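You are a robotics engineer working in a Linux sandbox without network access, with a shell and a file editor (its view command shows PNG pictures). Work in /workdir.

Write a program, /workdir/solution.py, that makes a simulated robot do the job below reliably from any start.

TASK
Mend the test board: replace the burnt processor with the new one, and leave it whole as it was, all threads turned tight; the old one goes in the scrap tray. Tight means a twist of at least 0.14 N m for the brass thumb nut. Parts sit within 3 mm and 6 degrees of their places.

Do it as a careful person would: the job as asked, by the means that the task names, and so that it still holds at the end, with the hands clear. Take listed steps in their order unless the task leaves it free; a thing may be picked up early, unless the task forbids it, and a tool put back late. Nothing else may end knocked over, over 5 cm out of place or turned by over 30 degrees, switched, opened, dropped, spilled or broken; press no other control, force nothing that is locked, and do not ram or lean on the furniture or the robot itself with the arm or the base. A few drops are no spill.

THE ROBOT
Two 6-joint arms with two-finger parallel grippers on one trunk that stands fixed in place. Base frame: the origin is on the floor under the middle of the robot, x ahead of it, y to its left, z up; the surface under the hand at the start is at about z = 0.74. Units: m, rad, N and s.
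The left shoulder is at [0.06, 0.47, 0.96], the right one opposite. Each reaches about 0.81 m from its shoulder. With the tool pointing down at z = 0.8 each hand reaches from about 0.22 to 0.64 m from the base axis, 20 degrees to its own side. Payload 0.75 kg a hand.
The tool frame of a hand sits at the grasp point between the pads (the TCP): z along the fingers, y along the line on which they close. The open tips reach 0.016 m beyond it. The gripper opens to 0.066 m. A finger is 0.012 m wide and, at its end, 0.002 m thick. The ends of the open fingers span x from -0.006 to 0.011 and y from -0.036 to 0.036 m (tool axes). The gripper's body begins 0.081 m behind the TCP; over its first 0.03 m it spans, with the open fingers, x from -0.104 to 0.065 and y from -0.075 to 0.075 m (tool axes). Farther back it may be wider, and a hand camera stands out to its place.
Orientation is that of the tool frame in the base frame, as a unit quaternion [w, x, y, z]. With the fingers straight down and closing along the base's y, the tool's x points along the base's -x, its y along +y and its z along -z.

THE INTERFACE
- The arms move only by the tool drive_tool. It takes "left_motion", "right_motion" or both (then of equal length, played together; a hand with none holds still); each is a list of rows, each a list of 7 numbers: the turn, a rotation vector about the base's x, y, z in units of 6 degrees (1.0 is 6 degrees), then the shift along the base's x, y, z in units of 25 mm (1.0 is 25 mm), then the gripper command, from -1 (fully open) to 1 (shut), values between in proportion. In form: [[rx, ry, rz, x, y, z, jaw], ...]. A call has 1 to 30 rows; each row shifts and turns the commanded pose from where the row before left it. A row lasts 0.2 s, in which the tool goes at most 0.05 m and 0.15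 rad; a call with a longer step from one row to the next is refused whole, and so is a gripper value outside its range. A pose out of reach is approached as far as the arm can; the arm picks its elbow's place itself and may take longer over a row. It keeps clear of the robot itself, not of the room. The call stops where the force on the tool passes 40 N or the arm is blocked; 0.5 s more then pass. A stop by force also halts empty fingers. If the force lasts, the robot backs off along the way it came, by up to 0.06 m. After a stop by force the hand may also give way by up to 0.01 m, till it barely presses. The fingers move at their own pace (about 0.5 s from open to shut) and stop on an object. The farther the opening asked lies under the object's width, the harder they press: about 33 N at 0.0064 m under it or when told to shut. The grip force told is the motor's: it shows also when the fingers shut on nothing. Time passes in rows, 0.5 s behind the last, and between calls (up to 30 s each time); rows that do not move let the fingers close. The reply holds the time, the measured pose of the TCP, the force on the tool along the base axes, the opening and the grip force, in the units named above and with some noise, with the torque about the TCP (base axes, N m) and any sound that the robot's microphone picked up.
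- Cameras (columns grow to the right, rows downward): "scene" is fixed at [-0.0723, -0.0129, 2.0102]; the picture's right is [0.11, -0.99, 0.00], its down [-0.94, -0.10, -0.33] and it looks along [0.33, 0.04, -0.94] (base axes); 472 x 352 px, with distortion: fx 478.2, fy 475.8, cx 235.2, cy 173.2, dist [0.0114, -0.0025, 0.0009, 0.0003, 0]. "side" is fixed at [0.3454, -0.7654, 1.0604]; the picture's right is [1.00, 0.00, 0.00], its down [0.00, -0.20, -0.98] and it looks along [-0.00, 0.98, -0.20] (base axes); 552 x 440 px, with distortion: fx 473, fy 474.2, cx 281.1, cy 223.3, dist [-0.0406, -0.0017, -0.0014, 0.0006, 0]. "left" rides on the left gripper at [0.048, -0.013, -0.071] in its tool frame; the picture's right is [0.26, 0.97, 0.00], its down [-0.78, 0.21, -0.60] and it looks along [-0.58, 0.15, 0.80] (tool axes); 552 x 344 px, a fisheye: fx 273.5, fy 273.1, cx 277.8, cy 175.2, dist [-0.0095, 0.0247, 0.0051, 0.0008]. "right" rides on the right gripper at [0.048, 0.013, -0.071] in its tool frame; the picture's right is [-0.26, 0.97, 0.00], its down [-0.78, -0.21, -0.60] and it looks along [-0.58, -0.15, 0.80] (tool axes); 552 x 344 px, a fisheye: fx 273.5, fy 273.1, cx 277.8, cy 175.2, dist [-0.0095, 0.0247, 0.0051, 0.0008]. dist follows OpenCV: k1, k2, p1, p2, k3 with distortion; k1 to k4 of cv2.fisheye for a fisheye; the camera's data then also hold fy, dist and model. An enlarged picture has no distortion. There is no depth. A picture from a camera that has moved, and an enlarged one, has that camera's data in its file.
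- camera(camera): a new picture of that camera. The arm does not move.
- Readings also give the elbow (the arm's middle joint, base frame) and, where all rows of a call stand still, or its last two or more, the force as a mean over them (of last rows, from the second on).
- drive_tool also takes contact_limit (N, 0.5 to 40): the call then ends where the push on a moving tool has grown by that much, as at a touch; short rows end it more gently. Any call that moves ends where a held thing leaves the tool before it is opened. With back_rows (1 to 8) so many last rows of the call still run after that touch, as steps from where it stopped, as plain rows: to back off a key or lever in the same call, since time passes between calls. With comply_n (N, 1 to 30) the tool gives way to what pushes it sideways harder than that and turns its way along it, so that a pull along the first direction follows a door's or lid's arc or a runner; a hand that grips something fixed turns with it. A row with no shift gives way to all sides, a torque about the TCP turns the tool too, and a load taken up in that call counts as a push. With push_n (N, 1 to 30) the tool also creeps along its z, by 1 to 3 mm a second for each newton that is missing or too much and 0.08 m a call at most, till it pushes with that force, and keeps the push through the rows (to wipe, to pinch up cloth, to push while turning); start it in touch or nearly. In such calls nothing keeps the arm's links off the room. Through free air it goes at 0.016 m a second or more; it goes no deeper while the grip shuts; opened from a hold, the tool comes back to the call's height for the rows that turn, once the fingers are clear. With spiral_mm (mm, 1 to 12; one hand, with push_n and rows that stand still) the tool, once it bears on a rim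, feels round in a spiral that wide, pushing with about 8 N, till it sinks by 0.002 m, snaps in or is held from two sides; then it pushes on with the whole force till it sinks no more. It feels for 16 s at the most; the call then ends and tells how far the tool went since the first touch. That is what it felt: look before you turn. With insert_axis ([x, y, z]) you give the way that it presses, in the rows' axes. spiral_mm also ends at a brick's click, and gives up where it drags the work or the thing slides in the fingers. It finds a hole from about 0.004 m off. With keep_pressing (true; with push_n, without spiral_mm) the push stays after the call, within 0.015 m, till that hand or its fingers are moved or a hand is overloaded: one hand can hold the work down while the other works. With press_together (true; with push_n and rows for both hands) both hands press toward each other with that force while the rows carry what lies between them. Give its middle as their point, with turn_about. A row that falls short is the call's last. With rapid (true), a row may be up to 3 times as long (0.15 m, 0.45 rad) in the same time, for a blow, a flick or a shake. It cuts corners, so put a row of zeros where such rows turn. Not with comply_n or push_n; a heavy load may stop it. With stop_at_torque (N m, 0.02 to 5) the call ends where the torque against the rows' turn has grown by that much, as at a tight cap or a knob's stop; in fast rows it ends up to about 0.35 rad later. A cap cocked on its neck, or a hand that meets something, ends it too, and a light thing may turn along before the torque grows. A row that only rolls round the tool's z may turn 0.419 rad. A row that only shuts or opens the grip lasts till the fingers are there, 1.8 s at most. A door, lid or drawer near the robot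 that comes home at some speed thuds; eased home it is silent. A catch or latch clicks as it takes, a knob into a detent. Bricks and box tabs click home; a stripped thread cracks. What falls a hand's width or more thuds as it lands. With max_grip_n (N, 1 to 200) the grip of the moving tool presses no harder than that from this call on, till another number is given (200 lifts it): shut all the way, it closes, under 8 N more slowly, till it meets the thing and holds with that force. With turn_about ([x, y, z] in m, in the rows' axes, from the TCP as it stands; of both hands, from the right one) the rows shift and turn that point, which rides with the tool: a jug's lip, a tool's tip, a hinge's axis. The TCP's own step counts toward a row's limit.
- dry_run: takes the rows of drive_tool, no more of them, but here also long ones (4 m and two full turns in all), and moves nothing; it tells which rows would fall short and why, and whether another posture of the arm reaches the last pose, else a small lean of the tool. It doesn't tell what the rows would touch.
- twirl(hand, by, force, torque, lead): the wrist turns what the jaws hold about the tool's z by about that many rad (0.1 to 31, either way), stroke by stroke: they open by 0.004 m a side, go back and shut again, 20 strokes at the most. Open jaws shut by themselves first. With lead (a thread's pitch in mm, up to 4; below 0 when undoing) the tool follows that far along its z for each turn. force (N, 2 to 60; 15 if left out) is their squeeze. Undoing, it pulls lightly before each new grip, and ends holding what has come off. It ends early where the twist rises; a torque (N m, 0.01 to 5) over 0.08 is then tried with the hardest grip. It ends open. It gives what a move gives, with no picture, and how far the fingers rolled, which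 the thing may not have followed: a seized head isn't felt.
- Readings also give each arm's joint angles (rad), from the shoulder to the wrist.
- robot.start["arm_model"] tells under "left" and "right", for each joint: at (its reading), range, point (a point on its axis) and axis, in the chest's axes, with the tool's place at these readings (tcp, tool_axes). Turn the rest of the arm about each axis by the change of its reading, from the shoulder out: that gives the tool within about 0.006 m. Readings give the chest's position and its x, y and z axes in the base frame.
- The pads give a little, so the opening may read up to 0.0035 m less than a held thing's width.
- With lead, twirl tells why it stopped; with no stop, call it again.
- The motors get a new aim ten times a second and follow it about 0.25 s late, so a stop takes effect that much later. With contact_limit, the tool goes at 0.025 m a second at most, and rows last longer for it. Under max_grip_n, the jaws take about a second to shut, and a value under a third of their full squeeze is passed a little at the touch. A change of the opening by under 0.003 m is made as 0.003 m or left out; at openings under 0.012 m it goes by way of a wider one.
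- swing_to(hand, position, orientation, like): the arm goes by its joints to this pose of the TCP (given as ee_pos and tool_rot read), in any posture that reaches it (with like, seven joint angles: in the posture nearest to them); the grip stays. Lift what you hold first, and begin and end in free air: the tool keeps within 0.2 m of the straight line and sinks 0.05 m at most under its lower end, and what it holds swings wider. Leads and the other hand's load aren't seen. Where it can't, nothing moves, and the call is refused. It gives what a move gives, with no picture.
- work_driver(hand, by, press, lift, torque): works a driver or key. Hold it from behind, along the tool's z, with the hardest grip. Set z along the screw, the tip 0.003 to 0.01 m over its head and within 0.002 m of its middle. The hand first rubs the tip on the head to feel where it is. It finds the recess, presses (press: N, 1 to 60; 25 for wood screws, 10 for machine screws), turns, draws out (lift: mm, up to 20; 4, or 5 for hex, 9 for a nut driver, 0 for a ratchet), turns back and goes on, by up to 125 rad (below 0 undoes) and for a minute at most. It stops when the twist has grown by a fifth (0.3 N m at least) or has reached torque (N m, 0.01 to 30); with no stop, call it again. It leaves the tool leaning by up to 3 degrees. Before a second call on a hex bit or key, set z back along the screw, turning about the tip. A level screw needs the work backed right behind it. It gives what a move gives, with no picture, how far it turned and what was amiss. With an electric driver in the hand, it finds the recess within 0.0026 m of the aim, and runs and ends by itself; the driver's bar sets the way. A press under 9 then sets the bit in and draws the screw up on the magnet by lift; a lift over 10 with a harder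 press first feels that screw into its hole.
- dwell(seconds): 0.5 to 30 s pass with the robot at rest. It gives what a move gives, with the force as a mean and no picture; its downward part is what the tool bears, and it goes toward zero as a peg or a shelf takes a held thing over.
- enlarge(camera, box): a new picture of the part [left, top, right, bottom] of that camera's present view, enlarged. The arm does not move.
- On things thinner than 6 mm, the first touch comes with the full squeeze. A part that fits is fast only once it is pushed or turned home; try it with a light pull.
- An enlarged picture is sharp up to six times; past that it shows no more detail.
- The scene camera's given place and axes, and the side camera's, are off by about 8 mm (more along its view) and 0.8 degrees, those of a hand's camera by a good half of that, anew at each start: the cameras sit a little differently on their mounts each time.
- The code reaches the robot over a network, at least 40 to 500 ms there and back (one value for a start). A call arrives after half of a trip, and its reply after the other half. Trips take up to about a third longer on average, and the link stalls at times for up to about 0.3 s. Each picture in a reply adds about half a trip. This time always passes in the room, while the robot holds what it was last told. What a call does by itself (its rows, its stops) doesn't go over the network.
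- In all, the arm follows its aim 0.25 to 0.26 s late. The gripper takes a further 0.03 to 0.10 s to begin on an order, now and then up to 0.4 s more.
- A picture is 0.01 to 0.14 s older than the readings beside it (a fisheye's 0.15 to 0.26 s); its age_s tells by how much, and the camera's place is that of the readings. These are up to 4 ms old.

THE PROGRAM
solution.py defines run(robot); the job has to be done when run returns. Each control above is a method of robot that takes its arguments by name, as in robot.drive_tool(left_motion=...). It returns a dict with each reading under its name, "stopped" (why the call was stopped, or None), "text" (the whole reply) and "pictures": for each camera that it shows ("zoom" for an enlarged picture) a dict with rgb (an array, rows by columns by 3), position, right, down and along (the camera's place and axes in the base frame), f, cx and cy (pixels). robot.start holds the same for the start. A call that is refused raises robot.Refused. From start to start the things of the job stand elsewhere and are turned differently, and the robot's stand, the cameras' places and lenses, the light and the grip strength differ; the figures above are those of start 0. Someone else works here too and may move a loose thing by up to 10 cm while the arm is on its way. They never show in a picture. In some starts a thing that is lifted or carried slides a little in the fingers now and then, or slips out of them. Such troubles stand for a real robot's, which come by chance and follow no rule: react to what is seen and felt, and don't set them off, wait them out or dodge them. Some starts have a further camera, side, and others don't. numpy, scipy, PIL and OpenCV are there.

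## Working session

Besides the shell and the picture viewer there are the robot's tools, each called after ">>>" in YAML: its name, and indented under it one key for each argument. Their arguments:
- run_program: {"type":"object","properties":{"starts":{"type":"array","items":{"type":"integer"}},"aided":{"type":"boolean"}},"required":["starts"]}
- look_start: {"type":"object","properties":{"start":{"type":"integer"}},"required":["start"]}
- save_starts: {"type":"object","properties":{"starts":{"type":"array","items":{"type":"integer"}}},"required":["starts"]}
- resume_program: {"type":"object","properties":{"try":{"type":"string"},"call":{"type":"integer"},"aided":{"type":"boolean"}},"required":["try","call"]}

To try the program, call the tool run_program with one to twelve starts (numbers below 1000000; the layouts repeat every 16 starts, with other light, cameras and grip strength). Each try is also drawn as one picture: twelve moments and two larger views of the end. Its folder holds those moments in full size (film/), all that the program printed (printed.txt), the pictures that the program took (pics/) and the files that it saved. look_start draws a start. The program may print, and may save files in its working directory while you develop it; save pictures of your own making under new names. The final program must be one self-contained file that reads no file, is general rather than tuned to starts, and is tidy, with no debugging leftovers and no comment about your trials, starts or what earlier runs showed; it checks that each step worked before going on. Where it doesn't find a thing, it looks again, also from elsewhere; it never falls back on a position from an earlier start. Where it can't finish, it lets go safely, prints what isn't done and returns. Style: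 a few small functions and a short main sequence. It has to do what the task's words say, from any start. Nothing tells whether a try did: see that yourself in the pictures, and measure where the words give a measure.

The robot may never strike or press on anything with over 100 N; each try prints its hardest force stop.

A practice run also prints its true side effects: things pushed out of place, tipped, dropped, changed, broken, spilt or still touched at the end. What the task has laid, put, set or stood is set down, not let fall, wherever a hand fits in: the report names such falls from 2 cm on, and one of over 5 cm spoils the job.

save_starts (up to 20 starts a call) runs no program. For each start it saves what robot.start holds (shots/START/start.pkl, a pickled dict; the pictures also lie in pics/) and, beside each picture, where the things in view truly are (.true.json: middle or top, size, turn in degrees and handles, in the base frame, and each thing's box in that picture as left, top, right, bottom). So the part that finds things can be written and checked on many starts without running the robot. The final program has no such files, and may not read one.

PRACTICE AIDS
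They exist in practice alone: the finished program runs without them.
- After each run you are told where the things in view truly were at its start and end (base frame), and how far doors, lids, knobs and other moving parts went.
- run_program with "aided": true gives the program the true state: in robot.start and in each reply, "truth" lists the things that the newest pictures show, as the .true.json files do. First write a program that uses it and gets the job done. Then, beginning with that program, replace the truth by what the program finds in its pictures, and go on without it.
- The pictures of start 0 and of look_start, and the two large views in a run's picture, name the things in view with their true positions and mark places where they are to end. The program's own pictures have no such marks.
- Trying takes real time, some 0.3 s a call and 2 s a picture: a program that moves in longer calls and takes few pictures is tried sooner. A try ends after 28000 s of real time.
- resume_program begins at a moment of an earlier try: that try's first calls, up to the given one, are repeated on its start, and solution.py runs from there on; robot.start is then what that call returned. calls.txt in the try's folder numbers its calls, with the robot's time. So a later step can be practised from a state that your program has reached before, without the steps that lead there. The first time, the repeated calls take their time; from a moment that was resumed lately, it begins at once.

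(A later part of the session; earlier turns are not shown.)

```bash
cd /workdir && cat src/c_arm.py
```

```text
# ---------------------------------------------------------------- the arms

JOINTS = [0, 1, 3, 4, 5, 6]
STRAIGHT_ELBOW = 0.196
STEADY_ELBOW = 0.65  # stretched farther than this, the arm follows its command badly


class Arm:
    """One arm: its joints' readings, their errors, and moves that allow for friction."""

    def __init__(self, robot, side, bench):
        self.robot, self.side, self.bench = robot, side, bench
        self.sign = 1 if side == "left" else -1
        model, chest = robot.start["arm_model"][side], np.array(robot.start["chest position"])
        self.mirror = np.array([self.sign, 1, 1, self.sign, 1, self.sign])
        self.zero = np.array(model["at"])[JOINTS] * self.mirror
        self.points = np.array(model["point"])[JOINTS] + chest
        self.axes = np.array([a / norm(a) for a in np.array(model["axis"])[JOINTS]]) * self.mirror[:, None]
        self.limits = np.array(model["range"])[JOINTS] + np.outer([5, 1, 5, 5, 5, 6], (0.01, -0.01))
        self.limits[2, 0] = STEADY_ELBOW
        self.home = frame_of_axes(model["tcp"] + chest, model["tool_axes"])
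        self.lens = View(robot.start["pictures"][side])
        self.mount = inv(self.home) @ self.lens.pose
        self.gain = 1.0
        self.rest = self.out_of_sight(np.array(robot.start["pictures"]["scene"]["position"]))
        self.error = np.zeros(15)
        self.doubt = np.diag(np.r_[np.array([1.2, 1.2, 1.5, 2.5, 2.5, 4]) * DEG, np.array([20, 20, 4]) * MM,
                                   np.array([1.5, 1, 0.01]) * MM, np.array([0.5, 0.5, 0.01]) * DEG] ** 2)
        self.aim = None
        self.bias = np.zeros((2, 6))
        self.opening = OPEN
        self.read(robot.start)
        self.last_seen = self.joints
        self.ready = False

    def read(self, reply):
        self.reply = reply
        self.width = reply[self.side + "_grip_width"]
        turn = Rotation.from_quat(np.roll(reply[self.side + "_tool_rot"], -1)).as_rotvec()
        self.joints = self.descend_on(frame(reply[self.side + "_ee_pos"], turn),
                                      np.array(reply[self.side + "_joint angles"])[JOINTS] * self.mirror)[0]

    def chain(self, joints):
        """The tool's pose in the base frame, and how it turns and shifts with each joint."""
        pose, axes, points = np.eye(4), [], []
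        for axis, point, angle in zip(self.axes, self.points, joints - self.zero):
            axes.append(pose[:3, :3] @ axis)
            points.append(carry(pose, point))
            link = frame(turn=axis * angle)
            link[:3, 3] = point - link[:3, :3] @ point
            pose = pose @ link
        pose = pose @ self.home
        return pose, np.c_[axes, np.cross(axes, pose[:3, 3] - points)].T

    def pose(self, joints=None, error=None):
        """Where the tool truly is, in the board's frame."""
        joints = self.joints if joints is None else joints
        error = self.error if error is None else error
        flange = self.bench.base @ self.chain(joints + error[:6])[0]
        return nudged(flange, error[6:9]) @ frame(error[9:12], error[12:])

    def descend_on(self, goal, joints):
        """Joint angles that bring the chain to a pose in the base frame, and the miss that is left."""
        for _ in range(25):
            pose, jacobian = self.chain(joints)
            miss = gap(goal, pose)
            if norm(miss) < 2e-6:
                break
            step = np.linalg.solve(jacobian.T @ jacobian + 1e-5 * np.eye(6), jacobian.T @ miss)
            joints = joints + step / max(1, abs(step[:5]).max() / 0.4)
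            joints[2] = max(joints[2], STRAIGHT_ELBOW + 0.05)
        return joints, norm(miss)

    def exact(self, goal):
        """The readings at which the tool truly has this pose, or None if it is out of reach."""
        goal = inv(self.bench.base) @ nudged(goal @ inv(frame(self.error[9:12], self.error[12:])), -self.error[6:9])
        offset = goal[:2, 3] - self.points[0, :2]
        joints, miss = self.descend_on(goal, np.array([-np.arctan2(offset[1], offset[0]), 0.5, 1.4, 0, 1.3, 0]))
        joints -= self.error[:6]
        joints[5] = np.clip(wrapped(joints[5]), *self.limits[5])
        inside = (joints >= self.limits[:, 0]).all() and (joints <= self.limits[:, 1]).all()
        return joints if inside and miss < 1e-4 else None

    def distance(self, places):
        return norm((places - carry(self.bench.base, self.points[0]))[..., :2], axis=-1)

    def outward(self, pose):
        away = pose[:3, 3] - carry(self.bench.base, self.points[0])
        return away * (1, 1, 0) / norm(away[:2])

    def leaning(self, goal, lean, depth=TIP):
        """The goal, leaning outward about the point that lies so deep beyond the TCP."""
        pivot = frame((0, 0, depth))
        return nudged(goal @ pivot, turn=np.cross(self.outward(goal), (0, 0, lean))) @ inv(pivot)

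    def lean_for(self, goal, depth=TIP):
        """The least lean with which the goal is within reach."""
        def reaches(lean):
            return self.exact(self.leaning(goal, lean, depth)) is not None

        least, most = 0.0, next(filter(reaches, np.radians([0, 1, 4, 10, 20, 30, 40])), np.inf)
        while 0.05 * DEG < most - least < np.inf:
            lean = (least + most) / 2
            least, most = (least, lean) if reaches(lean) else (lean, most)
        return most

    def reaching(self, goal, depth=TIP):
        lean = self.lean_for(goal, depth)
        if lean == np.inf:
            raise Trouble(f"the {self.side} arm does not reach its goal")
        return self.leaning(goal, lean, depth)

    def clearance(self, pose, width):
        """How far the gripper stays from the arm's column and the platform on which it stands."""
        points = carry(self.chain(self.exact(pose))[0], gripper(width))
        above = np.maximum(points[:, 0] - PLATFORM_FRONT, points[:, 2] - PLATFORM_TOP)
        return np.minimum(above, norm((points - self.points[0])[:, :2], axis=1) - COLUMN).min()

    def at_ease(self, pose, width):
        """Whether a pose is clear of the platform and the board, and the wrist is neither straight nor at its stop."""
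        joints, points = self.exact(pose), carry(pose, gripper(width))
        return (joints is not None and joints[2] < 2.7 and joints[4] > 0.4 and abs(joints[5]) < STROKE
                and self.clearance(pose, width) > 0.012 and (points[abs(points[:, :2]).max(1) < 0.09, 2] > 0.815).all())

    def solve(self, goal):
        return self.exact(self.reaching(goal))

    def lead(self, joints, way=0):
        """The command at which the joints come to rest at these angles, when they arrive going this way."""
        reach = norm(self.chain(joints)[0][:2, 3] - self.points[0, :2])
        back, forth = self.bias + 1e-3 * np.array([[-2.2, -72 * reach, -13, -2.2, -3.8, -3],
                                                   [2.2, -8 * reach, 0, 2.2, 3.8, 3]])
        return joints + (back + forth) / 2 + way * (forth - back) / 2

    def swing(self, aim):
        """Go by the joints; unlike the rows, this names the command outright."""
        pose = self.chain(aim)[0]
        self.read(self.robot.swing_to(hand=self.side, position=pose[:3, 3].tolist(),
                                      orientation=np.roll(Rotation.from_matrix(pose[:3, :3]).as_quat(), 1).tolist(),
                                      like=np.insert(aim * self.mirror, 2, 0).tolist()))
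        self.aim = self.joints if self.reply["stopped"] else aim

    def settle(self):
        """Aim anew at where the arm is."""
        self.swing(self.lead(self.joints))

    def drive(self, aims):
        """Send joint commands as rows."""
        jaw = float(np.clip(1 - 2 * self.opening / OPEN, -1, 1))
        poses = [self.chain(aim)[0] for aim in (self.aim, *aims)]
        steps = [gap(after, before) / np.repeat([6 * DEG, 0.025], 3) for before, after in zip(poses, poses[1:])]
        rows = []
        for step, before, after in zip(steps, (self.aim, *aims), aims):
            count = int(max(norm(step[:3]) / (1.4 if (after - before)[:5].any() else 3.8), norm(step[3:]) / 1.9)) + 1
            rows += [[*(step / count).tolist(), jaw]] * count
        for first in range(0, len(rows), 30):
            self.read(self.robot.drive_tool(**{self.side + "_motion": rows[first:first + 30]}))
            stopped = self.reply["stopped"]
            if stopped:
                self.aim = self.joints
                self.settle()
                raise Trouble(stopped)
        self.aim = aims[-1]

    def play(self, path):
        """Drive through joint waypoints, each joint aimed past its point by what its friction holds back."""
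        at, way, aims = self.joints, np.zeros(6), []
        for joints in path:
            moving = abs(joints - at) > 0.0006
            way, at = np.where(moving, np.sign(joints - at), way), np.where(moving, joints, at)
            aims.append(self.lead(joints, way))
        self.drive(aims)

    def line(self, goal, stride):
        """Poses along a straight line from here to the goal."""
        start, end = self.pose(), self.solve(goal)
        shift = goal[:3, 3] - start[:3, 3]
        count = int(max(norm(shift) / stride, abs(end - self.joints).max() / min(5 * stride, 0.1)) + 1)
        poses = []
        for share in np.arange(count) / count:
            poses.append(self.pose(self.joints + share * (end - self.joints)))
            poses[-1][:3, 3] = start[:3, 3] + share * shift
        return poses + [goal]

    def move(self, goal, stride=0.02):
        self.play([self.solve(pose) for pose in self.line(goal, stride)[1:]])

    def travel(self, goal, stride=0.03):
        """A long move; its rows let the command drift, so it is named anew at the end."""
        self.move(goal, stride)
        self.settle()

    def grip(self, opening):
        self.opening = opening
        self.drive([self.aim])

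    def roll(self, angle, step=0.35):
        """Turn the last joint alone to this angle."""
        count = int(abs(angle - self.aim[5]) / step) + 1
        self.drive(np.linspace(self.aim, np.r_[self.aim[:5], angle], count + 1)[1:])

    def relax(self, share=0.3):
        """Bring the command of the three big joints back within their friction, so that they neither press nor creep."""
        low, high = (self.lead(self.joints, way * np.array([1, share, 0.8, 0, 0, 0])) for way in (-1, 1))
        aim = np.r_[np.clip(self.aim, low, high)[:3], self.aim[3:]]
        if abs(aim - self.aim).max() > 0.003:
            self.drive([aim])

    def trim(self, goal, across=0.6 * MM, up=2 * MM):
        """Take up what friction has left of a move, by the elbow and the wrist alone unless that tilts the tool."""
        end = self.solve(goal)
        goal = self.pose(end)
        self.relax()
        for _ in range(12):
            miss = gap(goal, self.pose())
            step = self.steering(miss, abs(miss[5]) > up)
            if norm(gap(goal, self.pose(self.joints + step))[:3]) > 1.3 * DEG:
                change = end - self.joints
                self.play([end])
                self.bias += 0.4 * np.clip(end - self.joints, -0.008, 0.008) * [change < -0.002, change > 0.002]
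                self.relax()
            elif norm(miss[3:5]) < across and abs(miss[5]) <= up:
                return
            else:
                self.drive([self.aim + 0.8 * step])
            if abs(self.aim - self.joints)[3:5].max() > 0.045:
                raise Trouble(f"the {self.side} hand is held back")

    def steering(self, miss, with_height=False):
        """The turns of the wrist's joints that take up a miss sideways, and of the elbow for the height."""
        first, last = (2, 6) if with_height else (3, 5)
        jacobian = self.chain(self.joints)[1][2:last, first:]
        return np.r_[np.zeros(first), np.linalg.solve(jacobian, (miss * (0, 0, 0.5, 1, 1, 1))[2:last])]

    def sink(self, goal, way=UP, press=3 * MM):
        """Go down along a line toward a pose in short steps, until it is reached or the hand bears on something."""
        plan, steer, lags = self.joints, np.zeros(6), [0.0, 0.0]
        while self.pose()[2, 3] > goal[2, 3] + MM:
            lag, height = lags[-1] - np.median(lags), self.pose()[2, 3]
            if lag > 3 * press or lag > press and self.reply[self.side + "_force"][2] > 5:
                return
            step = np.linalg.solve(self.chain(plan)[1], np.r_[0, 0, 0, -2 * MM * way / way[2]])
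            plan = plan + step
            self.drive([self.lead(plan, np.sign(np.round(step / 0.0006))) + steer])
            lags.append(self.pose()[2, 3] - self.pose(plan)[2, 3])
            if self.pose()[2, 3] < height - MM:
                steer += 0.7 * self.steering(gap(at_height(goal, self.pose()[2, 3], way), self.pose()))
            else:
                steer[3:] -= step[3:]

    def snap(self, box=None):
        """A picture from the hand, whole or enlarged, placed by the arm's present error."""
        if box is None:
            view = View(self.robot.camera(camera=self.side)["pictures"][self.side], self.gain)
        else:
            view = View(self.robot.enlarge(camera=self.side, box=box)["pictures"]["zoom"], self.gain)
        view.pose = self.pose() @ self.mount
        return view

    def box_round(self, points):
        self.lens.pose = self.pose() @ self.mount
        return self.lens.box_round(points)

    def locate(self):
        """Correct the arm's error by the board's print; tells whether the print was seen."""
        self.read(self.robot.dwell(seconds=0.5))
        box = self.box_round(carry(upright(0, 0, PCB), cuboid(0.19, 0.19, 0, 0)))
        view = self.snap(box if max(box[2] - box[0], box[3] - box[1]) < 260 else None)
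        travel = np.minimum(abs(self.joints - self.last_seen), 1.0)
        drift = 0.001 + 0.006 * travel[:5].max() + 0.005 * travel
        self.doubt += np.diag(np.r_[drift, [0.2 * MM] * 3, np.zeros(6)] ** 2)
        self.last_seen = self.joints
        weight, start = np.linalg.cholesky(inv(self.doubt)).T, self.error
        pixel = view.focus[0] / self.lens.focus[0]
        for reach in (150 if self.doubt[6, 6] > 2e-4 else 30, 8, 3):
            pairs = match_print(view, self.bench.known, reach)
            if pairs is None:
                self.error = start
                return False
            fit = least_squares(lambda error: np.r_[
                softened((view.project(pairs[0], self.pose(error=error) @ self.mount) - pairs[1]).ravel() / pixel, 0.5) / 0.6,
                weight @ (error - start)], self.error, x_scale=0.01)
            self.error = fit.x
            view.pose = self.pose() @ self.mount
        self.doubt = inv(fit.jac.T @ fit.jac)
        return True

    def find_fingers(self):
        """Learn how the camera sits on the hand from the fingertips' outline at two openings."""
        shots = []
        for opening in (0.02, 0.055):
            self.grip(opening)
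            view = self.snap([150, 40, 400, 240])
            shots += [(view, finger(self.width, side)) for side in (-1, 1)]
        scores = [-blurred(view.rgb.max(-1), 1.0) for view, _ in shots]

        def shapes(x):
            return [view.project(corners, frame(x[:3], x[3:]) @ self.mount) for view, corners in shots]

        x, match = fit_outlines(scores, shapes, np.r_[[5 * MM] * 3, [0.15 * DEG] * 3], (45, 30, 20, 12, 6, 3, 2))
        if match > 0.45:
            self.mount = frame(x[:3], x[3:]) @ self.mount
        return match > 0.45

    def out_of_sight(self, camera):
        """A pose in the base frame at which the arm does not hide the bench from the fixed camera."""
        sight = WORKPLACE - camera

        def aside(pose):
            rays = carry(pose, np.outer(np.linspace(0, -0.25, 6), UP)) - camera
            return min(np.min(norm(np.cross(rays, sight), axis=1) / norm(rays, axis=1)), 0.44)

        return max((upright(*self.points[0, :2], 0, bearing * DEG * self.sign) @ downward(0.245, 0, 1.02)
                    for bearing in (12, -80, 50)), key=aside)

    def resting_place(self):
        return self.bench.base @ self.rest

    def calibrate(self):
        """Tie the camera to the fingers, and the joints' readings to the board."""
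        shoulder = carry(self.bench.base, self.points[0])[:2]
        facing = np.arctan2(-shoulder[1], -shoulder[0])

        def look_from(distance, height, turn):
            x, y = shoulder * max(distance / norm(shoulder), 1 - 0.56 / norm(shoulder))
            self.travel(downward(x, y, height, facing + turn))
            return True

        if not any(look_from(distance, 0.88, 0) and self.find_fingers() for distance in (0.22, 0.17, 0.27)):
            raise Trouble(f"the {self.side} camera does not see its fingers")
        self.opening = OPEN
        if not any([look_from(0.035, 0.91, turn) and self.locate() for turn in (0, -1.5, 1.5)]):
            raise Trouble(f"the {self.side} camera does not see the board")
        self.gain = self.gain * self.snap().balance()
        self.ready = True
```

```bash
cd /workdir && cat src/d_parts.py; ls runs/067_start403 runs/067_start409; cat tools/pics.py
```

```text
# ---------------------------------------------------------------- the parts

BAR_TOP = 0.778
STUD_TOP = 0.784
STUDS = [upright(0, 0.06, BAR_TOP), upright(0, -0.06, BAR_TOP)]
SOCKET = upright(0, 0, 0.759)
SEAT = upright(0, 0, 0.763)
SLOT = frame((0, 0, 6 * MM))
TRAY_FLOOR = 0.744
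FIXTURES = [cuboid(length, width, TABLE, top) + (x, y, 0) for x, y, length, width, top in (
    (0, 0, 4, 4, TABLE), (0, 0, 0.2, 0.2, 0.746), (0, 0, PCB_SIDE, PCB_SIDE, PCB),  # bench, plate, circuit board
    (-0.067, 0, 0.019, 0.148, 0.762), (0.056, 0, 0.012, 0.1, 0.764), (0.077, 0, 0.024, 0.156, 0.776),  # its fittings
    *((x, y, 0.011, 0.011, 0.771) for x in (-0.029, 0.029) for y in (-0.029, 0.029)),  # the block's guides
    *((0, y, 0.006, 0.006, STUD_TOP) for y in (-0.06, 0.06)))]


def on_board(pose):
    return abs(pose[:2, 3]).max() < 0.11


def on_stud(pose):
    return min(apart(pose, stud) for stud in STUDS) < 5 * MM


def log_colours(rgb):
    return 100 * np.moveaxis(np.log(np.maximum(rgb, 0) + 10), -1, 0)


def greenness(rgb):
    red, green, blue = log_colours(rgb)
    return np.maximum(green - np.maximum(red, blue), 0)


def yellowness(rgb):
    red, green, blue = log_colours(rgb)
    return np.maximum(np.minimum(red, green) - blue, 0)


def brassiness(rgb):
    """Yellowness that allows for glare, in which brass turns pale."""
    return yellowness(rgb) * np.interp(rgb[..., :2].min(-1), (200, 240), (1, 3))


def lightness(rgb):
    return log_colours(rgb).mean(0)


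def steepness(rgb, sigma):
    return np.max([np.hypot(*np.gradient(blurred(colour, sigma))) for colour in log_colours(rgb)], 0)


def best_match(image, pattern):
    """How well a pattern fits an image at best, and the row and column of its middle there."""
    scores = cv2.matchTemplate(np.float32(image), np.float32(pattern), cv2.TM_CCOEFF_NORMED)
    _, top, _, (col, row) = cv2.minMaxLoc(scores)
    return top, (row + pattern.shape[0] // 2, col + pattern.shape[1] // 2)


class Part:
    """A loose thing. Its frame lies in the middle of its underside; pose is where it was last seen."""
    depth = stout = sink = 0.0
    leeway, least_match, signs = 3.5 * MM, 0.5, [1]
    sway, tilts = 8, [(0, 0, 0), (0.4, 0, 0), (-0.4, 0, 0), (0, 0.4, 0), (0, -0.4, 0)]

    def __init__(self, name, pose):
        self.name, self.pose = name, pose
        self.misses, self.decoys = Counter(), []

    def solids(self, pose):
        return [carry(pose, self.body)]

    def ground(self, pose=None):
        """The place on which it rests."""
        corners = carry(self.pose if pose is None else pose, self.body)
        return upright(*(corners.min(0) + corners.max(0))[:2] / 2, max(corners[:, 2].min(), TABLE))

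    def laid(self, place):
        return place

    def handicap(self, choice):
        return self.misses[choice]

    def route(self, target):
        """To and from the board it goes round a corner: not over the tray, and squarely over the board's edge."""
        near, far = sorted((self.pose[:2, 3], target[:2, 3]), key=norm)
        corner = nudged(target, np.r_[(min(near[0], far[0]), near[1]) - target[:2, 3], 0])
        return [corner, target] if on_board(self.pose) != on_board(target) else [target]

    def singled_out(self, view):
        return view

    def patches(self, view, places, tint, level, size):
        """The poses of the patches that have a colour, and about this size, both below and above the part's middle."""
        mask = np.all([blurred(tint(view.flatten(places + (0, 0, self.middle + up))), 1.0) > level
                       for up in {-self.depth, self.depth}], 0)
        return [pose for pose, length, width, fill in blobs(mask, places, 5, self.stout)
                if abs(length - size[0]) < size[2] and abs(width - size[1]) < size[2] and fill > 0.6]

    def fit(self, view, pose, spread, axes, hidden):
        """The pose at which the part's edges fit the picture, within a spread along some axes, and how well they do."""
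        def moved(x):
            return axes @ frame(x[:3], x[3:]) @ inv(axes) @ pose

        view = view.scaled(norm(pose[:3, 3] - view.pose[:3, 3]) / view.focus[0] / self.grain)
        score = blurred(self.tint(self.singled_out(view).rgb), 1.0)
        score[cv2.dilate(view.silhouette(hidden), np.ones((7, 7))) > 0] = np.nan
        x, match = fit_outlines([sign * score for sign, _ in zip(cycle(self.signs), self.faces)],
                                lambda x: [view.project(carry(moved(x), face)) for face in self.faces],
                                np.multiply(spread, [MM] * 3 + [DEG] * 3), self.reaches)
        return moved(x), match


class Nut(Part):
    """A fallen nut is tipped about its y axis: by a quarter turn it lies, by half a turn it stands on its head."""
    head, boss = cylinder(10.75 * MM, 8 * MM, 21 * MM), cylinder(5.5 * MM, 0, 8 * MM)
    centre = frame((0, 0, 14.5 * MM))
    body = np.r_[head, boss]
    middle, depth, top, radius = 14 * MM, 5 * MM, 21 * MM, 11 * MM
    grain, reaches = 0.25 * MM, (12, 7, 4, 2)
    outline = np.array([[0.0, 0.0]])
    width, opening, least_match = 20.5 * MM, 34 * MM, 0.38
    stout, sway, tilts = 7 * MM, 2, [(0, 0, 0)]

    def __init__(self, name, pose, tray):
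        super().__init__(name, pose)
        self.tray = tray

    def tint(self, rgb):
        return np.minimum(yellowness(rgb), 50) if self.lies() else rgb[..., :2].min(-1) - rgb[..., 2]

    def lies(self):
        return self.tipping() == np.pi / 2

    def tipping(self):
        return round(tilt_of(self.pose) / (np.pi / 2)) * np.pi / 2

    @property
    def faces(self):
        return [self.head, self.boss if self.lies() else self.head[24:] if self.tipping() else self.head[:24]]

    @property
    def sink(self):
        return 5 * MM if self.tipping() else 0.0

    @property
    def grips(self):
        if self.lies():
            return [self.grip(np.pi / 2, yaw * DEG, lean * DEG) for yaw in (0, 180, 90, 270) for lean in (0, 25, -25)]
        return [self.grip(self.tipping(), yaw * DEG) for yaw in range(0, 360, 45)]

    def handicap(self, choice):
        """A lying nut is taken aslant, or by its ends, only where there is no room beside it."""
        return self.misses[choice] + self.lies() * (0.7 * (choice % 3 > 0) + 1.2 * (choice > 5))

    def grip(self, tipping, yaw=0.0, lean=0.0):
        """The grip round the head in which the tool points down when the nut is tipped by this angle."""
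        offset = (-3 * MM, 0, -11.5 * MM) if tipping else (0, 0, -9 * MM)
        return self.centre @ frame(turn=(0, -tipping, 0)) @ downward(0, 0, 0, yaw) @ frame(turn=(0, lean, 0)) @ frame(offset)

    def singled_out(self, view):
        """The picture without the tray, which is as yellow as the nut."""
        return view.without(view.silhouette(self.tray.solids(self.tray.pose)) > 0)

    def tipped(self, place, tipping):
        """Its pose when it rests with its head over this place."""
        pose = place @ frame(turn=(0, tipping, 0)) @ inv(self.centre)
        return raised(pose, place[2, 3] - carry(pose, self.body)[:, 2].min())

    def laid(self, place):
        return self.tipped(place, self.tipping())

    def attitude(self, view, spot):
        """An upright nut shows its plain top; a fallen one is told by its silhouette."""
        face = lightness(view.flatten(grid(raised(spot, self.top), 6 * MM, MM / 4)))
        if on_stud(spot) or np.percentile(np.hypot(*np.gradient(blurred(face, 1))), 95) < 5.3:
            return spot
        near = view.silhouette([carry(spot, cylinder(17 * MM, 0, self.top))])
        mask = near & (blurred(yellowness(view.rgb), 1.5) > 20)
        middle = np.argwhere(mask).mean(0)

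        def likeness(pose):
            drawn = view.silhouette([carry(pose, self.head), carry(pose, self.boss)])
            drawn = np.roll(drawn, np.rint(middle - np.argwhere(drawn).mean(0)).astype(int), (0, 1))
            return (mask & drawn).sum() / (mask | drawn).sum()

        lying = [self.tipped(spot @ upright(0, 0, 0, yaw) @ frame((2.5 * MM, 0, 0)), np.pi / 2)
                 for yaw in np.arange(36) * 10 * DEG]
        return max([self.tipped(spot, np.pi), *lying], key=likeness)

    def sight(self, view, places):
        view = self.singled_out(view)
        return [self.attitude(view, upright(*patch[:3, 3], yaw_of(self.pose)))
                for patch in self.patches(view, places, brassiness, 35, (0.023, 0.021, 0.009))]


class Tray(Part):
    body = cuboid(0.110, 0.085, 0, 22 * MM)
    faces = [body]
    middle, depth, top, radius = 13 * MM, 7 * MM, 22 * MM, 70 * MM
    grain, reaches, stout = 0.8 * MM, (12, 7, 4, 2), 45 * MM
    tint = staticmethod(yellowness)

    def sight(self, view, places):
        return self.patches(view, places, lambda rgb: yellowness(rgb) + 2 * greenness(rgb), 40, (0.109, 0.084, 0.016))


class Chip(Part):
    """At yaw 0 its gold corner lies toward -x, +y, as it does in the socket."""
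    rim = np.array([[x, y, z] for z in (0, 1.6)
                    for x, y in ((1, 1), (-0.5, 1), (-1, 0.5), (-1, -1), (1, -1))]) * (18.85, 18.85, 1) * MM
    lid = np.concatenate([cylinder(3.6 * MM, 1.6 * MM, 4.1 * MM)[::2] + corner for corner in cuboid(0.022, 0.022, 0, 0)[:4]])
    faces, signs = [rim, lid], [1, -1]
    body = cuboid(38 * MM, 38 * MM, 0, 4.4 * MM)
    middle, top, radius = 1.6 * MM, 4.4 * MM, 27 * MM
    grain, reaches = 0.18 * MM, (18, 10, 5, 2)
    grips = [downward(0, 0, TIP + 1.6 * MM, quarter * np.pi / 2) @ frame((-3 * MM, 0, 0)) for quarter in range(4)]
    outline = body[:4, :2] * 0.7
    width, opening, sink, leeway = 28 * MM, 32.5 * MM, 5 * MM, 2 * MM
    tint = staticmethod(greenness)

    def __init__(self, name, pose, burnt):
        super().__init__(name, pose)
        self.burnt = burnt

    def route(self, target):
        return [target]

    def scorched(self, view, pose):
        """A burnt lid is darker than the green rim round it, a new one brighter."""
        rim = view.flatten(grid(raised(pose, self.middle), 18 * MM, MM / 2))
        lid = view.flatten(grid(raised(pose, self.top), 12 * MM, MM))
        green = rim[greenness(rim) >= np.percentile(greenness(rim), 75)]
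        return np.percentile(lid[..., 1], 20) < 0.9 * np.median(green[:, 1])

    def keyed(self, view, pose):
        """The pose turned by the quarters that put the gold corner where it is seen."""
        def gold(turned):
            return np.percentile(yellowness(view.flatten(grid(turned @ frame((-0.015, 0.015, MM)), 4 * MM, MM / 2))), 90)

        return max((pose @ upright(0, 0, 0, quarter * np.pi / 2) for quarter in range(4)), key=gold)

    def sight(self, view, places):
        for level in (14, 8):
            found = [self.keyed(view, pose) for pose in self.patches(view, places, greenness, level, (0.038, 0.035, 0.011))
                     if self.scorched(view, pose) == self.burnt]
            if found:
                break
        return found


class Block(Part):
    """At yaw 0 its fins and the slot for the bar run along y."""
    faces = [cuboid(1.3 * MM, 58 * MM, 34 * MM, 34 * MM)[:4] + (side * (7.7 + 3.44 * fin) * MM, 0, 0)
             for side in (-1, 1) for fin in range(7)]
    body = cuboid(58 * MM, 58 * MM, 0, 34 * MM)
    middle, top, radius = 34 * MM, 34 * MM, 41 * MM
    grain, reaches, least_match = 0.22 * MM, (5, 3, 2), 0.62
    grips = [downward(0, 0, 32 * MM, yaw) @ frame((-2.5 * MM, 0, 0)) for yaw in (-np.pi / 2, np.pi / 2)]
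    outline = np.r_[body[:4, :2], [[0, 0.06], [0, -0.06], [0, 0]]]
    width, opening = 57.4 * MM, OPEN
    tint = staticmethod(lightness)

    def solids(self, pose):
        return [carry(pose, self.body), carry(pose @ SLOT, Bar.body)]

    def sight(self, view, places):
        """Look for the fins' tops at their last height, then higher and lower, and from close by also tilted."""
        size, step = spacing(places), 0.05 * (view.pose[2, 3] - 0.78)
        ups = sorted(np.arange(-6, 7) * step, key=abs) if step < 0.02 else [0]
        top = upright(*places.mean((0, 1)) + (0, 0, self.top), yaw_of(self.pose))
        best = self.search(view, [raised(top, up) for up in ups if TABLE + self.top - step < top[2, 3] + up < 0.825],
                           len(places) // 2 * size, size, np.arange(-90, 90, 1.5))
        if best[0] < 0.7 and step < 0.02:
            tilted = [raised(best[1], up, (view.pose - best[1])[:3, 3]) @ frame(turn=np.multiply(tilt, share))
                      for up, share, tilt in product(ups, (0.5, 1, 1.5), self.tilts[1:])]
            best = self.search(view, tilted, 0.062, size, (-3, 0, 3), best)
        return [best[1] @ frame((0, 0, -self.top))] if best[0] > 0.35 else []

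    def search(self, view, planes, half, size, yaws, best=(-1, None)):
        """How well the two groups of fins fit at best on one of these planes, and their pose there."""
        x, y = np.meshgrid(*(np.arange(-(reach // size), reach // size + 1) * size for reach in (0.017, 0.034)), indexing="ij")
        group = np.float32(np.cos(x * 2 * np.pi / (3.44 * MM)) * (abs(x) < 0.013) * (abs(y) < 0.029))
        middle, shift = round(half / size), round(0.018 / size)
        for plane in planes:
            light = lightness(view.flatten(grid(plane, half, size)))
            ridges = np.clip(blurred(light, 0.3 * MM / size) - blurred(light, 1.4 * MM / size), -15, 15)
            for yaw in yaws:
                turned = cv2.warpAffine(ridges, cv2.getRotationMatrix2D((middle, middle), -yaw, 1), ridges.shape)
                scores = cv2.matchTemplate(grainy(turned, 1), group, cv2.TM_CCOEFF_NORMED)
                scores = blurred(cv2.dilate(scores, np.ones((9, 17))), 3)
                _, score, _, (col, row) = cv2.minMaxLoc(np.minimum(scores[:-2 * shift], scores[2 * shift:]))
                if score > best[0]:
                    offset = (np.array([row + shift, col]) + np.array(group.shape) // 2 - middle) * size
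                    best = score, plane @ upright(0, 0, 0, yaw * DEG) @ frame((*offset, 0))
            if best[0] > 0.7:
                break
        return best


class Bar(Part):
    """It rides loosely in the block's slot."""
    body = cuboid(13 * MM, 136 * MM, 0, 9 * MM)
    faces = [body]
    top, radius = 9 * MM, 69 * MM
    grain, reaches, least_match = 0.35 * MM, (12, 7, 4, 2), 0.25

    def tint(self, rgb):
        return -log_colours(rgb).max(0)

    def slide(self, view, pose):
        """How far it lies along the slot from this pose, told by the edges of its ends and holes."""
        places = grid(np.eye(4), 0.096, MM / 4)[358:411]
        flat = view.flatten(carry(pose @ frame((0, 0, self.top)), places))
        edges = np.minimum(steepness(flat, 2.5), 6) * cv2.erode(np.uint8(flat.any(-1)), np.ones((13, 13)))
        x, y, _ = np.moveaxis(abs(places[12:-12, 104:-104]), -1, 0) / MM
        likeness, place = best_match(edges, np.exp(-np.minimum(abs(y - 68), abs(np.hypot(x, y - 60) - 2.7)) ** 2))
        if likeness < 0.35:
            raise Trouble(f"the {self.name} is not in its slot")
        return places[place][1]


def free_room(view, places):
    """For each place, how far it lies inside the bare mat round the board."""
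    flat = view.flatten(places)
    _, labels = cv2.connectedComponents(np.uint8((steepness(flat, 1.0) < 3.5) & flat.any(-1)), connectivity=4)
    beside = labels[abs(abs(places[..., :2]).max(-1) - 0.115) < 0.008]
    mat = cv2.morphologyEx((labels == np.bincount(beside[beside > 0]).argmax()).astype(np.uint8),
                           cv2.MORPH_CLOSE, np.ones((3, 3)))
    return depths(np.pad(mat, 1))[1:-1, 1:-1] * spacing(places)


runs/067_start403:
calls.txt
film
film.png
pics
printed.txt
solution.py

runs/067_start409:
calls.txt
film
film.png
pics
printed.txt
solution.py
import sys
exec(open('/workdir/tools/devlib.py').read())
ims=[]; S=int(os.environ.get('S',330))
for a in sys.argv[1:]:
    if 'start' in a: r=Replay(a,0); continue
    k=min(r.files,key=lambda m:abs(m-int(a))); im=pic(r.files[k])['rgb']; im=cv2.resize(im,None,fx=S/max(im.shape),fy=S/max(im.shape),interpolation=cv2.INTER_AREA); cv2.putText(im,str(k),(3,14),0,.5,(0,255,0)); ims.append(im)
show(ims,int(os.environ.get('C',4)))
```

```bash
cd /workdir && cat src/e_hand.py
```

```text
# ---------------------------------------------------------------- handling

HOVER = 0.86
RESTS = 0.753  # the height of the other things on the mat
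HEADROOM = 14 * MM
PITCH = 1 * MM
SNUG, TIGHT = 0.2, 0.3  # motor torques; the joint's friction takes up to a third of them
ROLL_STIFFNESS = 7.0


class Hand(Arm):
    """An arm that takes parts and sets them down; hold is the held part's pose in the tool frame."""
    part = hold = pinch = None

    def view_of(self, part, pose, margin):
        return self.snap(self.box_round(carry(pose, cylinder(part.radius + margin, 0, part.top))))

    def fingers(self, pose, length=0.02):
        return [carry(pose, finger(self.width, side, length)) for side in (-1, 1)]

    def collision(self, part, pose, width, load=(), margin=1.5 * MM):
        """How far the fingers and their load must be raised to clear the board and the other parts."""
        sections = [carry(pose, finger(width, side, length * MM)[4:]) for side in (-1, 1) for length in (0, 5, 10, 20, 40)]
        others = [solid for other in self.bench.parts if other is not part for solid in other.solids(other.pose)]
        return overlap([*sections, *load], FIXTURES + others, margin)

    def examine(self, part, pose, shift=(2, 2, 2), turn=(1, 1, 3)):
        """The part's pose, measured where it should be within so many mm and degrees."""
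        return self.best_fit(part, [pose], (*shift, *turn), pose)

    def best_fit(self, part, guesses, spread, axes):
        view, best = self.view_of(part, guesses[0], 6 * MM), (None, 0)
        for guess in guesses:
            if best[1] < 0.88:
                fit = part.fit(view, guess, spread, axes, self.fingers(self.pose(), 0.06))
                best = fit if fit[1] > best[1] + 0.03 else best
        if best[1] < part.least_match:
            raise Trouble(f"the {part.name} is not as it should be")
        return best[0]

    def spot(self, part, goal):
        """Measure a part near its last place from over the goal, if need be from other sides."""
        self.opening, last = part.opening, part.ground()
        for turn in (0, 1.3, -1.3):
            self.hover(nudged(goal, turn=(0, 0, turn)))
            seen = part.sight(self.view_of(part, part.pose, 0.025), grid(part.ground(), part.radius + 0.03, 0.4 * MM))
            if seen:
                part.pose = min(seen, key=lambda pose: apart(pose, part.pose))
                middle = part.pose @ frame((0, 0, part.middle))
                ray = (self.pose() @ self.mount - middle)[:3, 3]
                guesses = [raised(middle, up * MM, ray) @ frame(turn=tilt) @ frame((0, 0, -part.middle))
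                           for up in (0, 14, -14, 28, 42) for tilt in part.tilts]
                with suppress(Trouble):
                    part.pose = level(self.best_fit(part, guesses, (5, 5, 9, part.sway, part.sway, 4), middle))
                    return part.decoys.clear()
        part.decoys.append(last)
        raise Trouble(f"the {part.name} is not at its last place")

    def rise(self):
        if self.pose()[2, 3] < HOVER - 0.01:
            self.move(at_height(self.pose(), HOVER), 0.015)

    def hover(self, goal, height=HOVER):
        self.rise()
        self.travel(at_height(goal, height))
        self.locate()

    def rolled(self, goal, angle):
        """The goal within reach, with the last joint at this angle."""
        return self.pose(np.r_[self.exact(self.reaching(goal, 9 * MM))[:5], angle])

    def surround(self, part, grasp, way=UP):
        """Bring the open fingers round a part; grasp() gives the tool's pose for the part's latest one."""
        if abs(self.solve(grasp())[5] - self.joints[5]) > 0.5:
            self.hover(grasp())
        above = carry(part.pose, part.body)[:, 2].max() - np.min(self.fingers(grasp()), (0, 1))[2] + 7 * MM
        self.travel(at_height(grasp(), max(grasp()[2, 3] + above + 0.015, 0.825), way))
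        self.move(raised(grasp(), above, way), 0.008)
        self.locate()
        part.pose = level(self.examine(part, part.pose))
        self.trim(raised(grasp(), above, way))
        self.lower(grasp(), part.sink, part, way)

    def lower(self, goal, beyond, part, way=UP):
        self.sink(raised(goal, -beyond, way), way)
        if self.pose()[2, 3] > goal[2, 3] + part.leeway:
            raise Trouble(f"something is in the way at the {part.name}")

    def close_on(self, part):
        self.relax(1.0)
        self.grip(0.0)
        self.pinch = self.width
        if abs(self.width - part.width) > 2.5 * MM:
            raise Trouble(f"the fingers missed the {part.name}")

    def strain(self, grasp):
        """How badly a pose of the tool suits: rolled far, out of reach, one finger low, or near the platform or the bench."""
        lean = self.lean_for(grasp)
        if lean == np.inf:
            return 1000
        grasp = self.leaning(grasp, lean)
        body = carry(grasp, gripper(OPEN)[gripper(OPEN)[:, 2] < -0.05])
        return (self.exact(grasp)[5] ** 2 + lean / DEG / 2 + 25 * abs(grasp[2, 1])
                + max(10 - self.clearance(grasp, OPEN) / MM, 0) + max(0.8 - body[:, 2].min(), 0) / MM / 2)

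    def pick(self, part, target, grips=None):
        """Take a part, in the grip that has room, suits the arm here and at the target, and has failed least."""
        def cost(option):
            choice, grip = option
            return (self.strain(part.pose @ grip) + self.strain(target @ grip) + 12 * part.handicap(choice)
                    + 3 * max(self.collision(part, part.pose @ grip, part.opening) / MM, 0))

        grasp = part.pose @ min(enumerate(grips or part.grips), key=cost)[1]
        self.spot(part, downward(*grasp[:3, 3], yaw_of(grasp)))
        if isinstance(part, Nut) and on_stud(part.pose):
            raise Trouble(f"the {part.name} is on a stud")
        choice, grip = min(enumerate(grips or part.grips), key=cost)
        part.misses[choice] += 1
        self.surround(part, lambda: self.reaching(part.pose @ grip), (part.pose @ grip)[:3, 2])
        self.close_on(part)
        part.misses.clear()
        self.part, self.hold = part, inv(self.pose()) @ part.pose
        across = carry(self.hold, part.body)[:, 1]
        self.hold[1, 3] -= (across.min() + across.max()) / 2

    def resting(self, pose, height):
        """The tool's pose that holds the part over this pose, with the lowest of part and fingers at this height."""
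        goal = self.reaching(at_height(pose, height) @ inv(self.hold), self.hold[2, 3])
        return raised(goal, height - self.lowest(goal))

    def lowest(self, pose):
        return np.concatenate([carry(pose @ self.hold, self.part.body), *self.fingers(pose)])[:, 2].min()

    def holds(self):
        if self.part:
            self.part.pose = self.pose() @ self.hold
            if abs(self.width - self.pinch) > 3.5 * MM:
                self.part = None
        return self.part is not None

    def check_hold(self):
        """Make sure that the part is still held, and measure how it lies in the fingers."""
        part = self.part
        if not self.holds():
            raise Trouble(f"the {part.name} slipped from the fingers")
        slides = [nudged(part.pose, self.pose()[:3, 0] * sideways * MM - (0, 0, down * MM))
                  for down in (0, 3, 6, 9, 12) for sideways in (0, -4, 4)]
        part.pose = self.best_fit(part, slides, (3, 1, 3, 1, 4, 1), self.pose() @ frame((0, 0, 0.012)))
        self.hold = inv(self.pose()) @ part.pose

    def passing(self, pose):
        """The tool's height at which the held part passes over what lies below a pose."""
        wanting = self.collision(self.part, pose, self.width, self.part.solids(pose @ self.hold), 10 * MM)
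        return pose[2, 3] + max(wanting, RESTS - self.lowest(pose)) + HEADROOM

    def lift(self):
        """Raise the held part; one that is stuck counts as not held."""
        goal, part, self.part = at_height(self.pose(), self.passing(self.pose())), self.part, None
        self.move(goal, 0.006)
        self.part = part

    def convey(self, goal):
        """Take the held part to over the goal, no higher than the things on the way ask for."""
        poses = self.line(goal, 0.012)
        ramps = 0.008 * abs(np.arange(len(poses)) - np.arange(len(poses))[:, None])
        heights = ([self.passing(pose) for pose in poses] - ramps).max(1)
        self.play([self.solve(at_height(pose, height)) for pose, height in zip(poses, heights)])
        self.settle()

    def carry_to(self, target):
        self.lift()
        self.check_hold()
        for place in self.part.route(target):
            self.convey(self.resting(place, BAR_TOP))
        self.locate()
        self.check_hold()

    def line_up(self, target, height):
        """Hold the part exactly over the target, at this height."""
        self.move(self.resting(target, height), 0.006)
        self.locate()
        self.check_hold()
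        self.trim(self.resting(target, height))

    def set_down(self, target, height):
        self.lower(self.resting(target, height), 6 * MM, self.part)
        self.part.pose = level(self.pose() @ self.hold)
        self.let_go()

    def park(self, target, height=TABLE):
        self.carry_to(target)
        self.move(self.resting(target, height + 8 * MM), 0.008)
        self.check_hold()
        self.set_down(target, height)

    def let_go(self):
        self.relax()
        self.grip(min(self.opening or self.width + 0.014, OPEN))
        self.part = None
        self.move(raised(self.pose(), 0.02, self.pose()[:3, 2]), 0.005)

    def comes_off(self, nut):
        """Pull lightly; tells whether the gripped nut comes along."""
        before, aim = self.pose(), self.aim
        self.move(raised(before, 4.5 * MM))
        if self.pose()[2, 3] > before[2, 3] + 2.2 * MM:
            self.part, self.hold = nut, inv(before) @ nut.pose
        else:
            self.drive([aim])
        return self.part is not None

    def reach_for(self, nut, stud, angle):
        """Bring the open fingers round a nut on its stud, with the last joint at this angle."""
        def grasp():
            return self.rolled(at_height(stud, nut.pose[2, 3]) @ nut.grip(0), angle)

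        self.spot(nut, grasp())
        self.surround(nut, grasp)
        nut.pose = at_height(stud, nut.pose[2, 3])

    def regrip(self, nut, angle):
        """Let go of a nut on its stud, roll back to this angle, measure its height and take it again."""
        self.relax()
        self.grip(31 * MM)
        self.roll(angle)
        self.swing(self.aim)
        self.locate()
        nut.pose = raised(nut.pose, 0.4 * (self.examine(nut, nut.pose, (0.2, 0.2, 4), (0.5, 0.5, 1)) - nut.pose)[2, 3])
        self.trim(self.rolled(nut.pose @ nut.grip(0), angle), 0.8 * MM, 2.5 * MM)
        self.close_on(nut)

    def turn(self, nut, angle):
        nut.pose = raised(nut.pose, PITCH * (angle - self.joints[5]) / 2 / np.pi)
        self.roll(angle, 0.17)

    def unscrew(self, nut):
        for _ in range(14):
            self.regrip(nut, -STROKE)
            self.turn(nut, STROKE)
            if self.comes_off(nut):
                return
        raise Trouble(f"the {nut.name} does not come off")

    def start_thread(self, stud):
        """Press the held nut on its stud and turn until it has caught."""
        nut = self.part
        self.roll(STROKE)
        self.swing(self.aim)
        place = upright(*stud[:3, 3], yaw_of(self.pose() @ self.hold))
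        self.line_up(place, STUD_TOP + 10 * MM)
        self.lower(self.resting(place, STUD_TOP), 6 * MM, nut)
        self.part, nut.pose = None, at_height(stud, STUD_TOP - PITCH)
        self.roll(-STROKE, 0.2)
        if self.comes_off(nut):
            raise Trouble(f"the {nut.name} does not catch its thread")

    def twist(self):
        """The clockwise torque on a nut, from the reading and from how far the last joint trails."""
        return (self.reply[self.side + "_torque"][2] + ROLL_STIFFNESS * (self.joints[5] - self.aim[5])) / 2

    def screw_down(self, nut, floor=0.0):
        """Turn a nut down to this height, or until it is tight or the fingers keep slipping round it."""
        snug = 0
        for _ in range(16):
            self.regrip(nut, STROKE)
            for angle in np.linspace(STROKE, -STROKE, 19 if nut.pose[2, 3] < BAR_TOP + 2 * MM else 5)[1:]:
                self.turn(nut, angle)
                snug = snug + 1 if self.twist() > SNUG else 0
                if nut.pose[2, 3] < floor or snug >= (3 if self.twist() > TIGHT else 10):
                    return self.let_go()
                if snug and snug % 2 == 0 or self.width < self.pinch - 0.6 * MM:
                    break
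        raise Trouble(f"the {nut.name} does not get tight")


def level(pose):
    """The pose without its tilt, if that is too small to be real."""
    return upright(*pose[:3, 3], yaw_of(pose)) if tilt_of(pose) < 4 * DEG else pose
```

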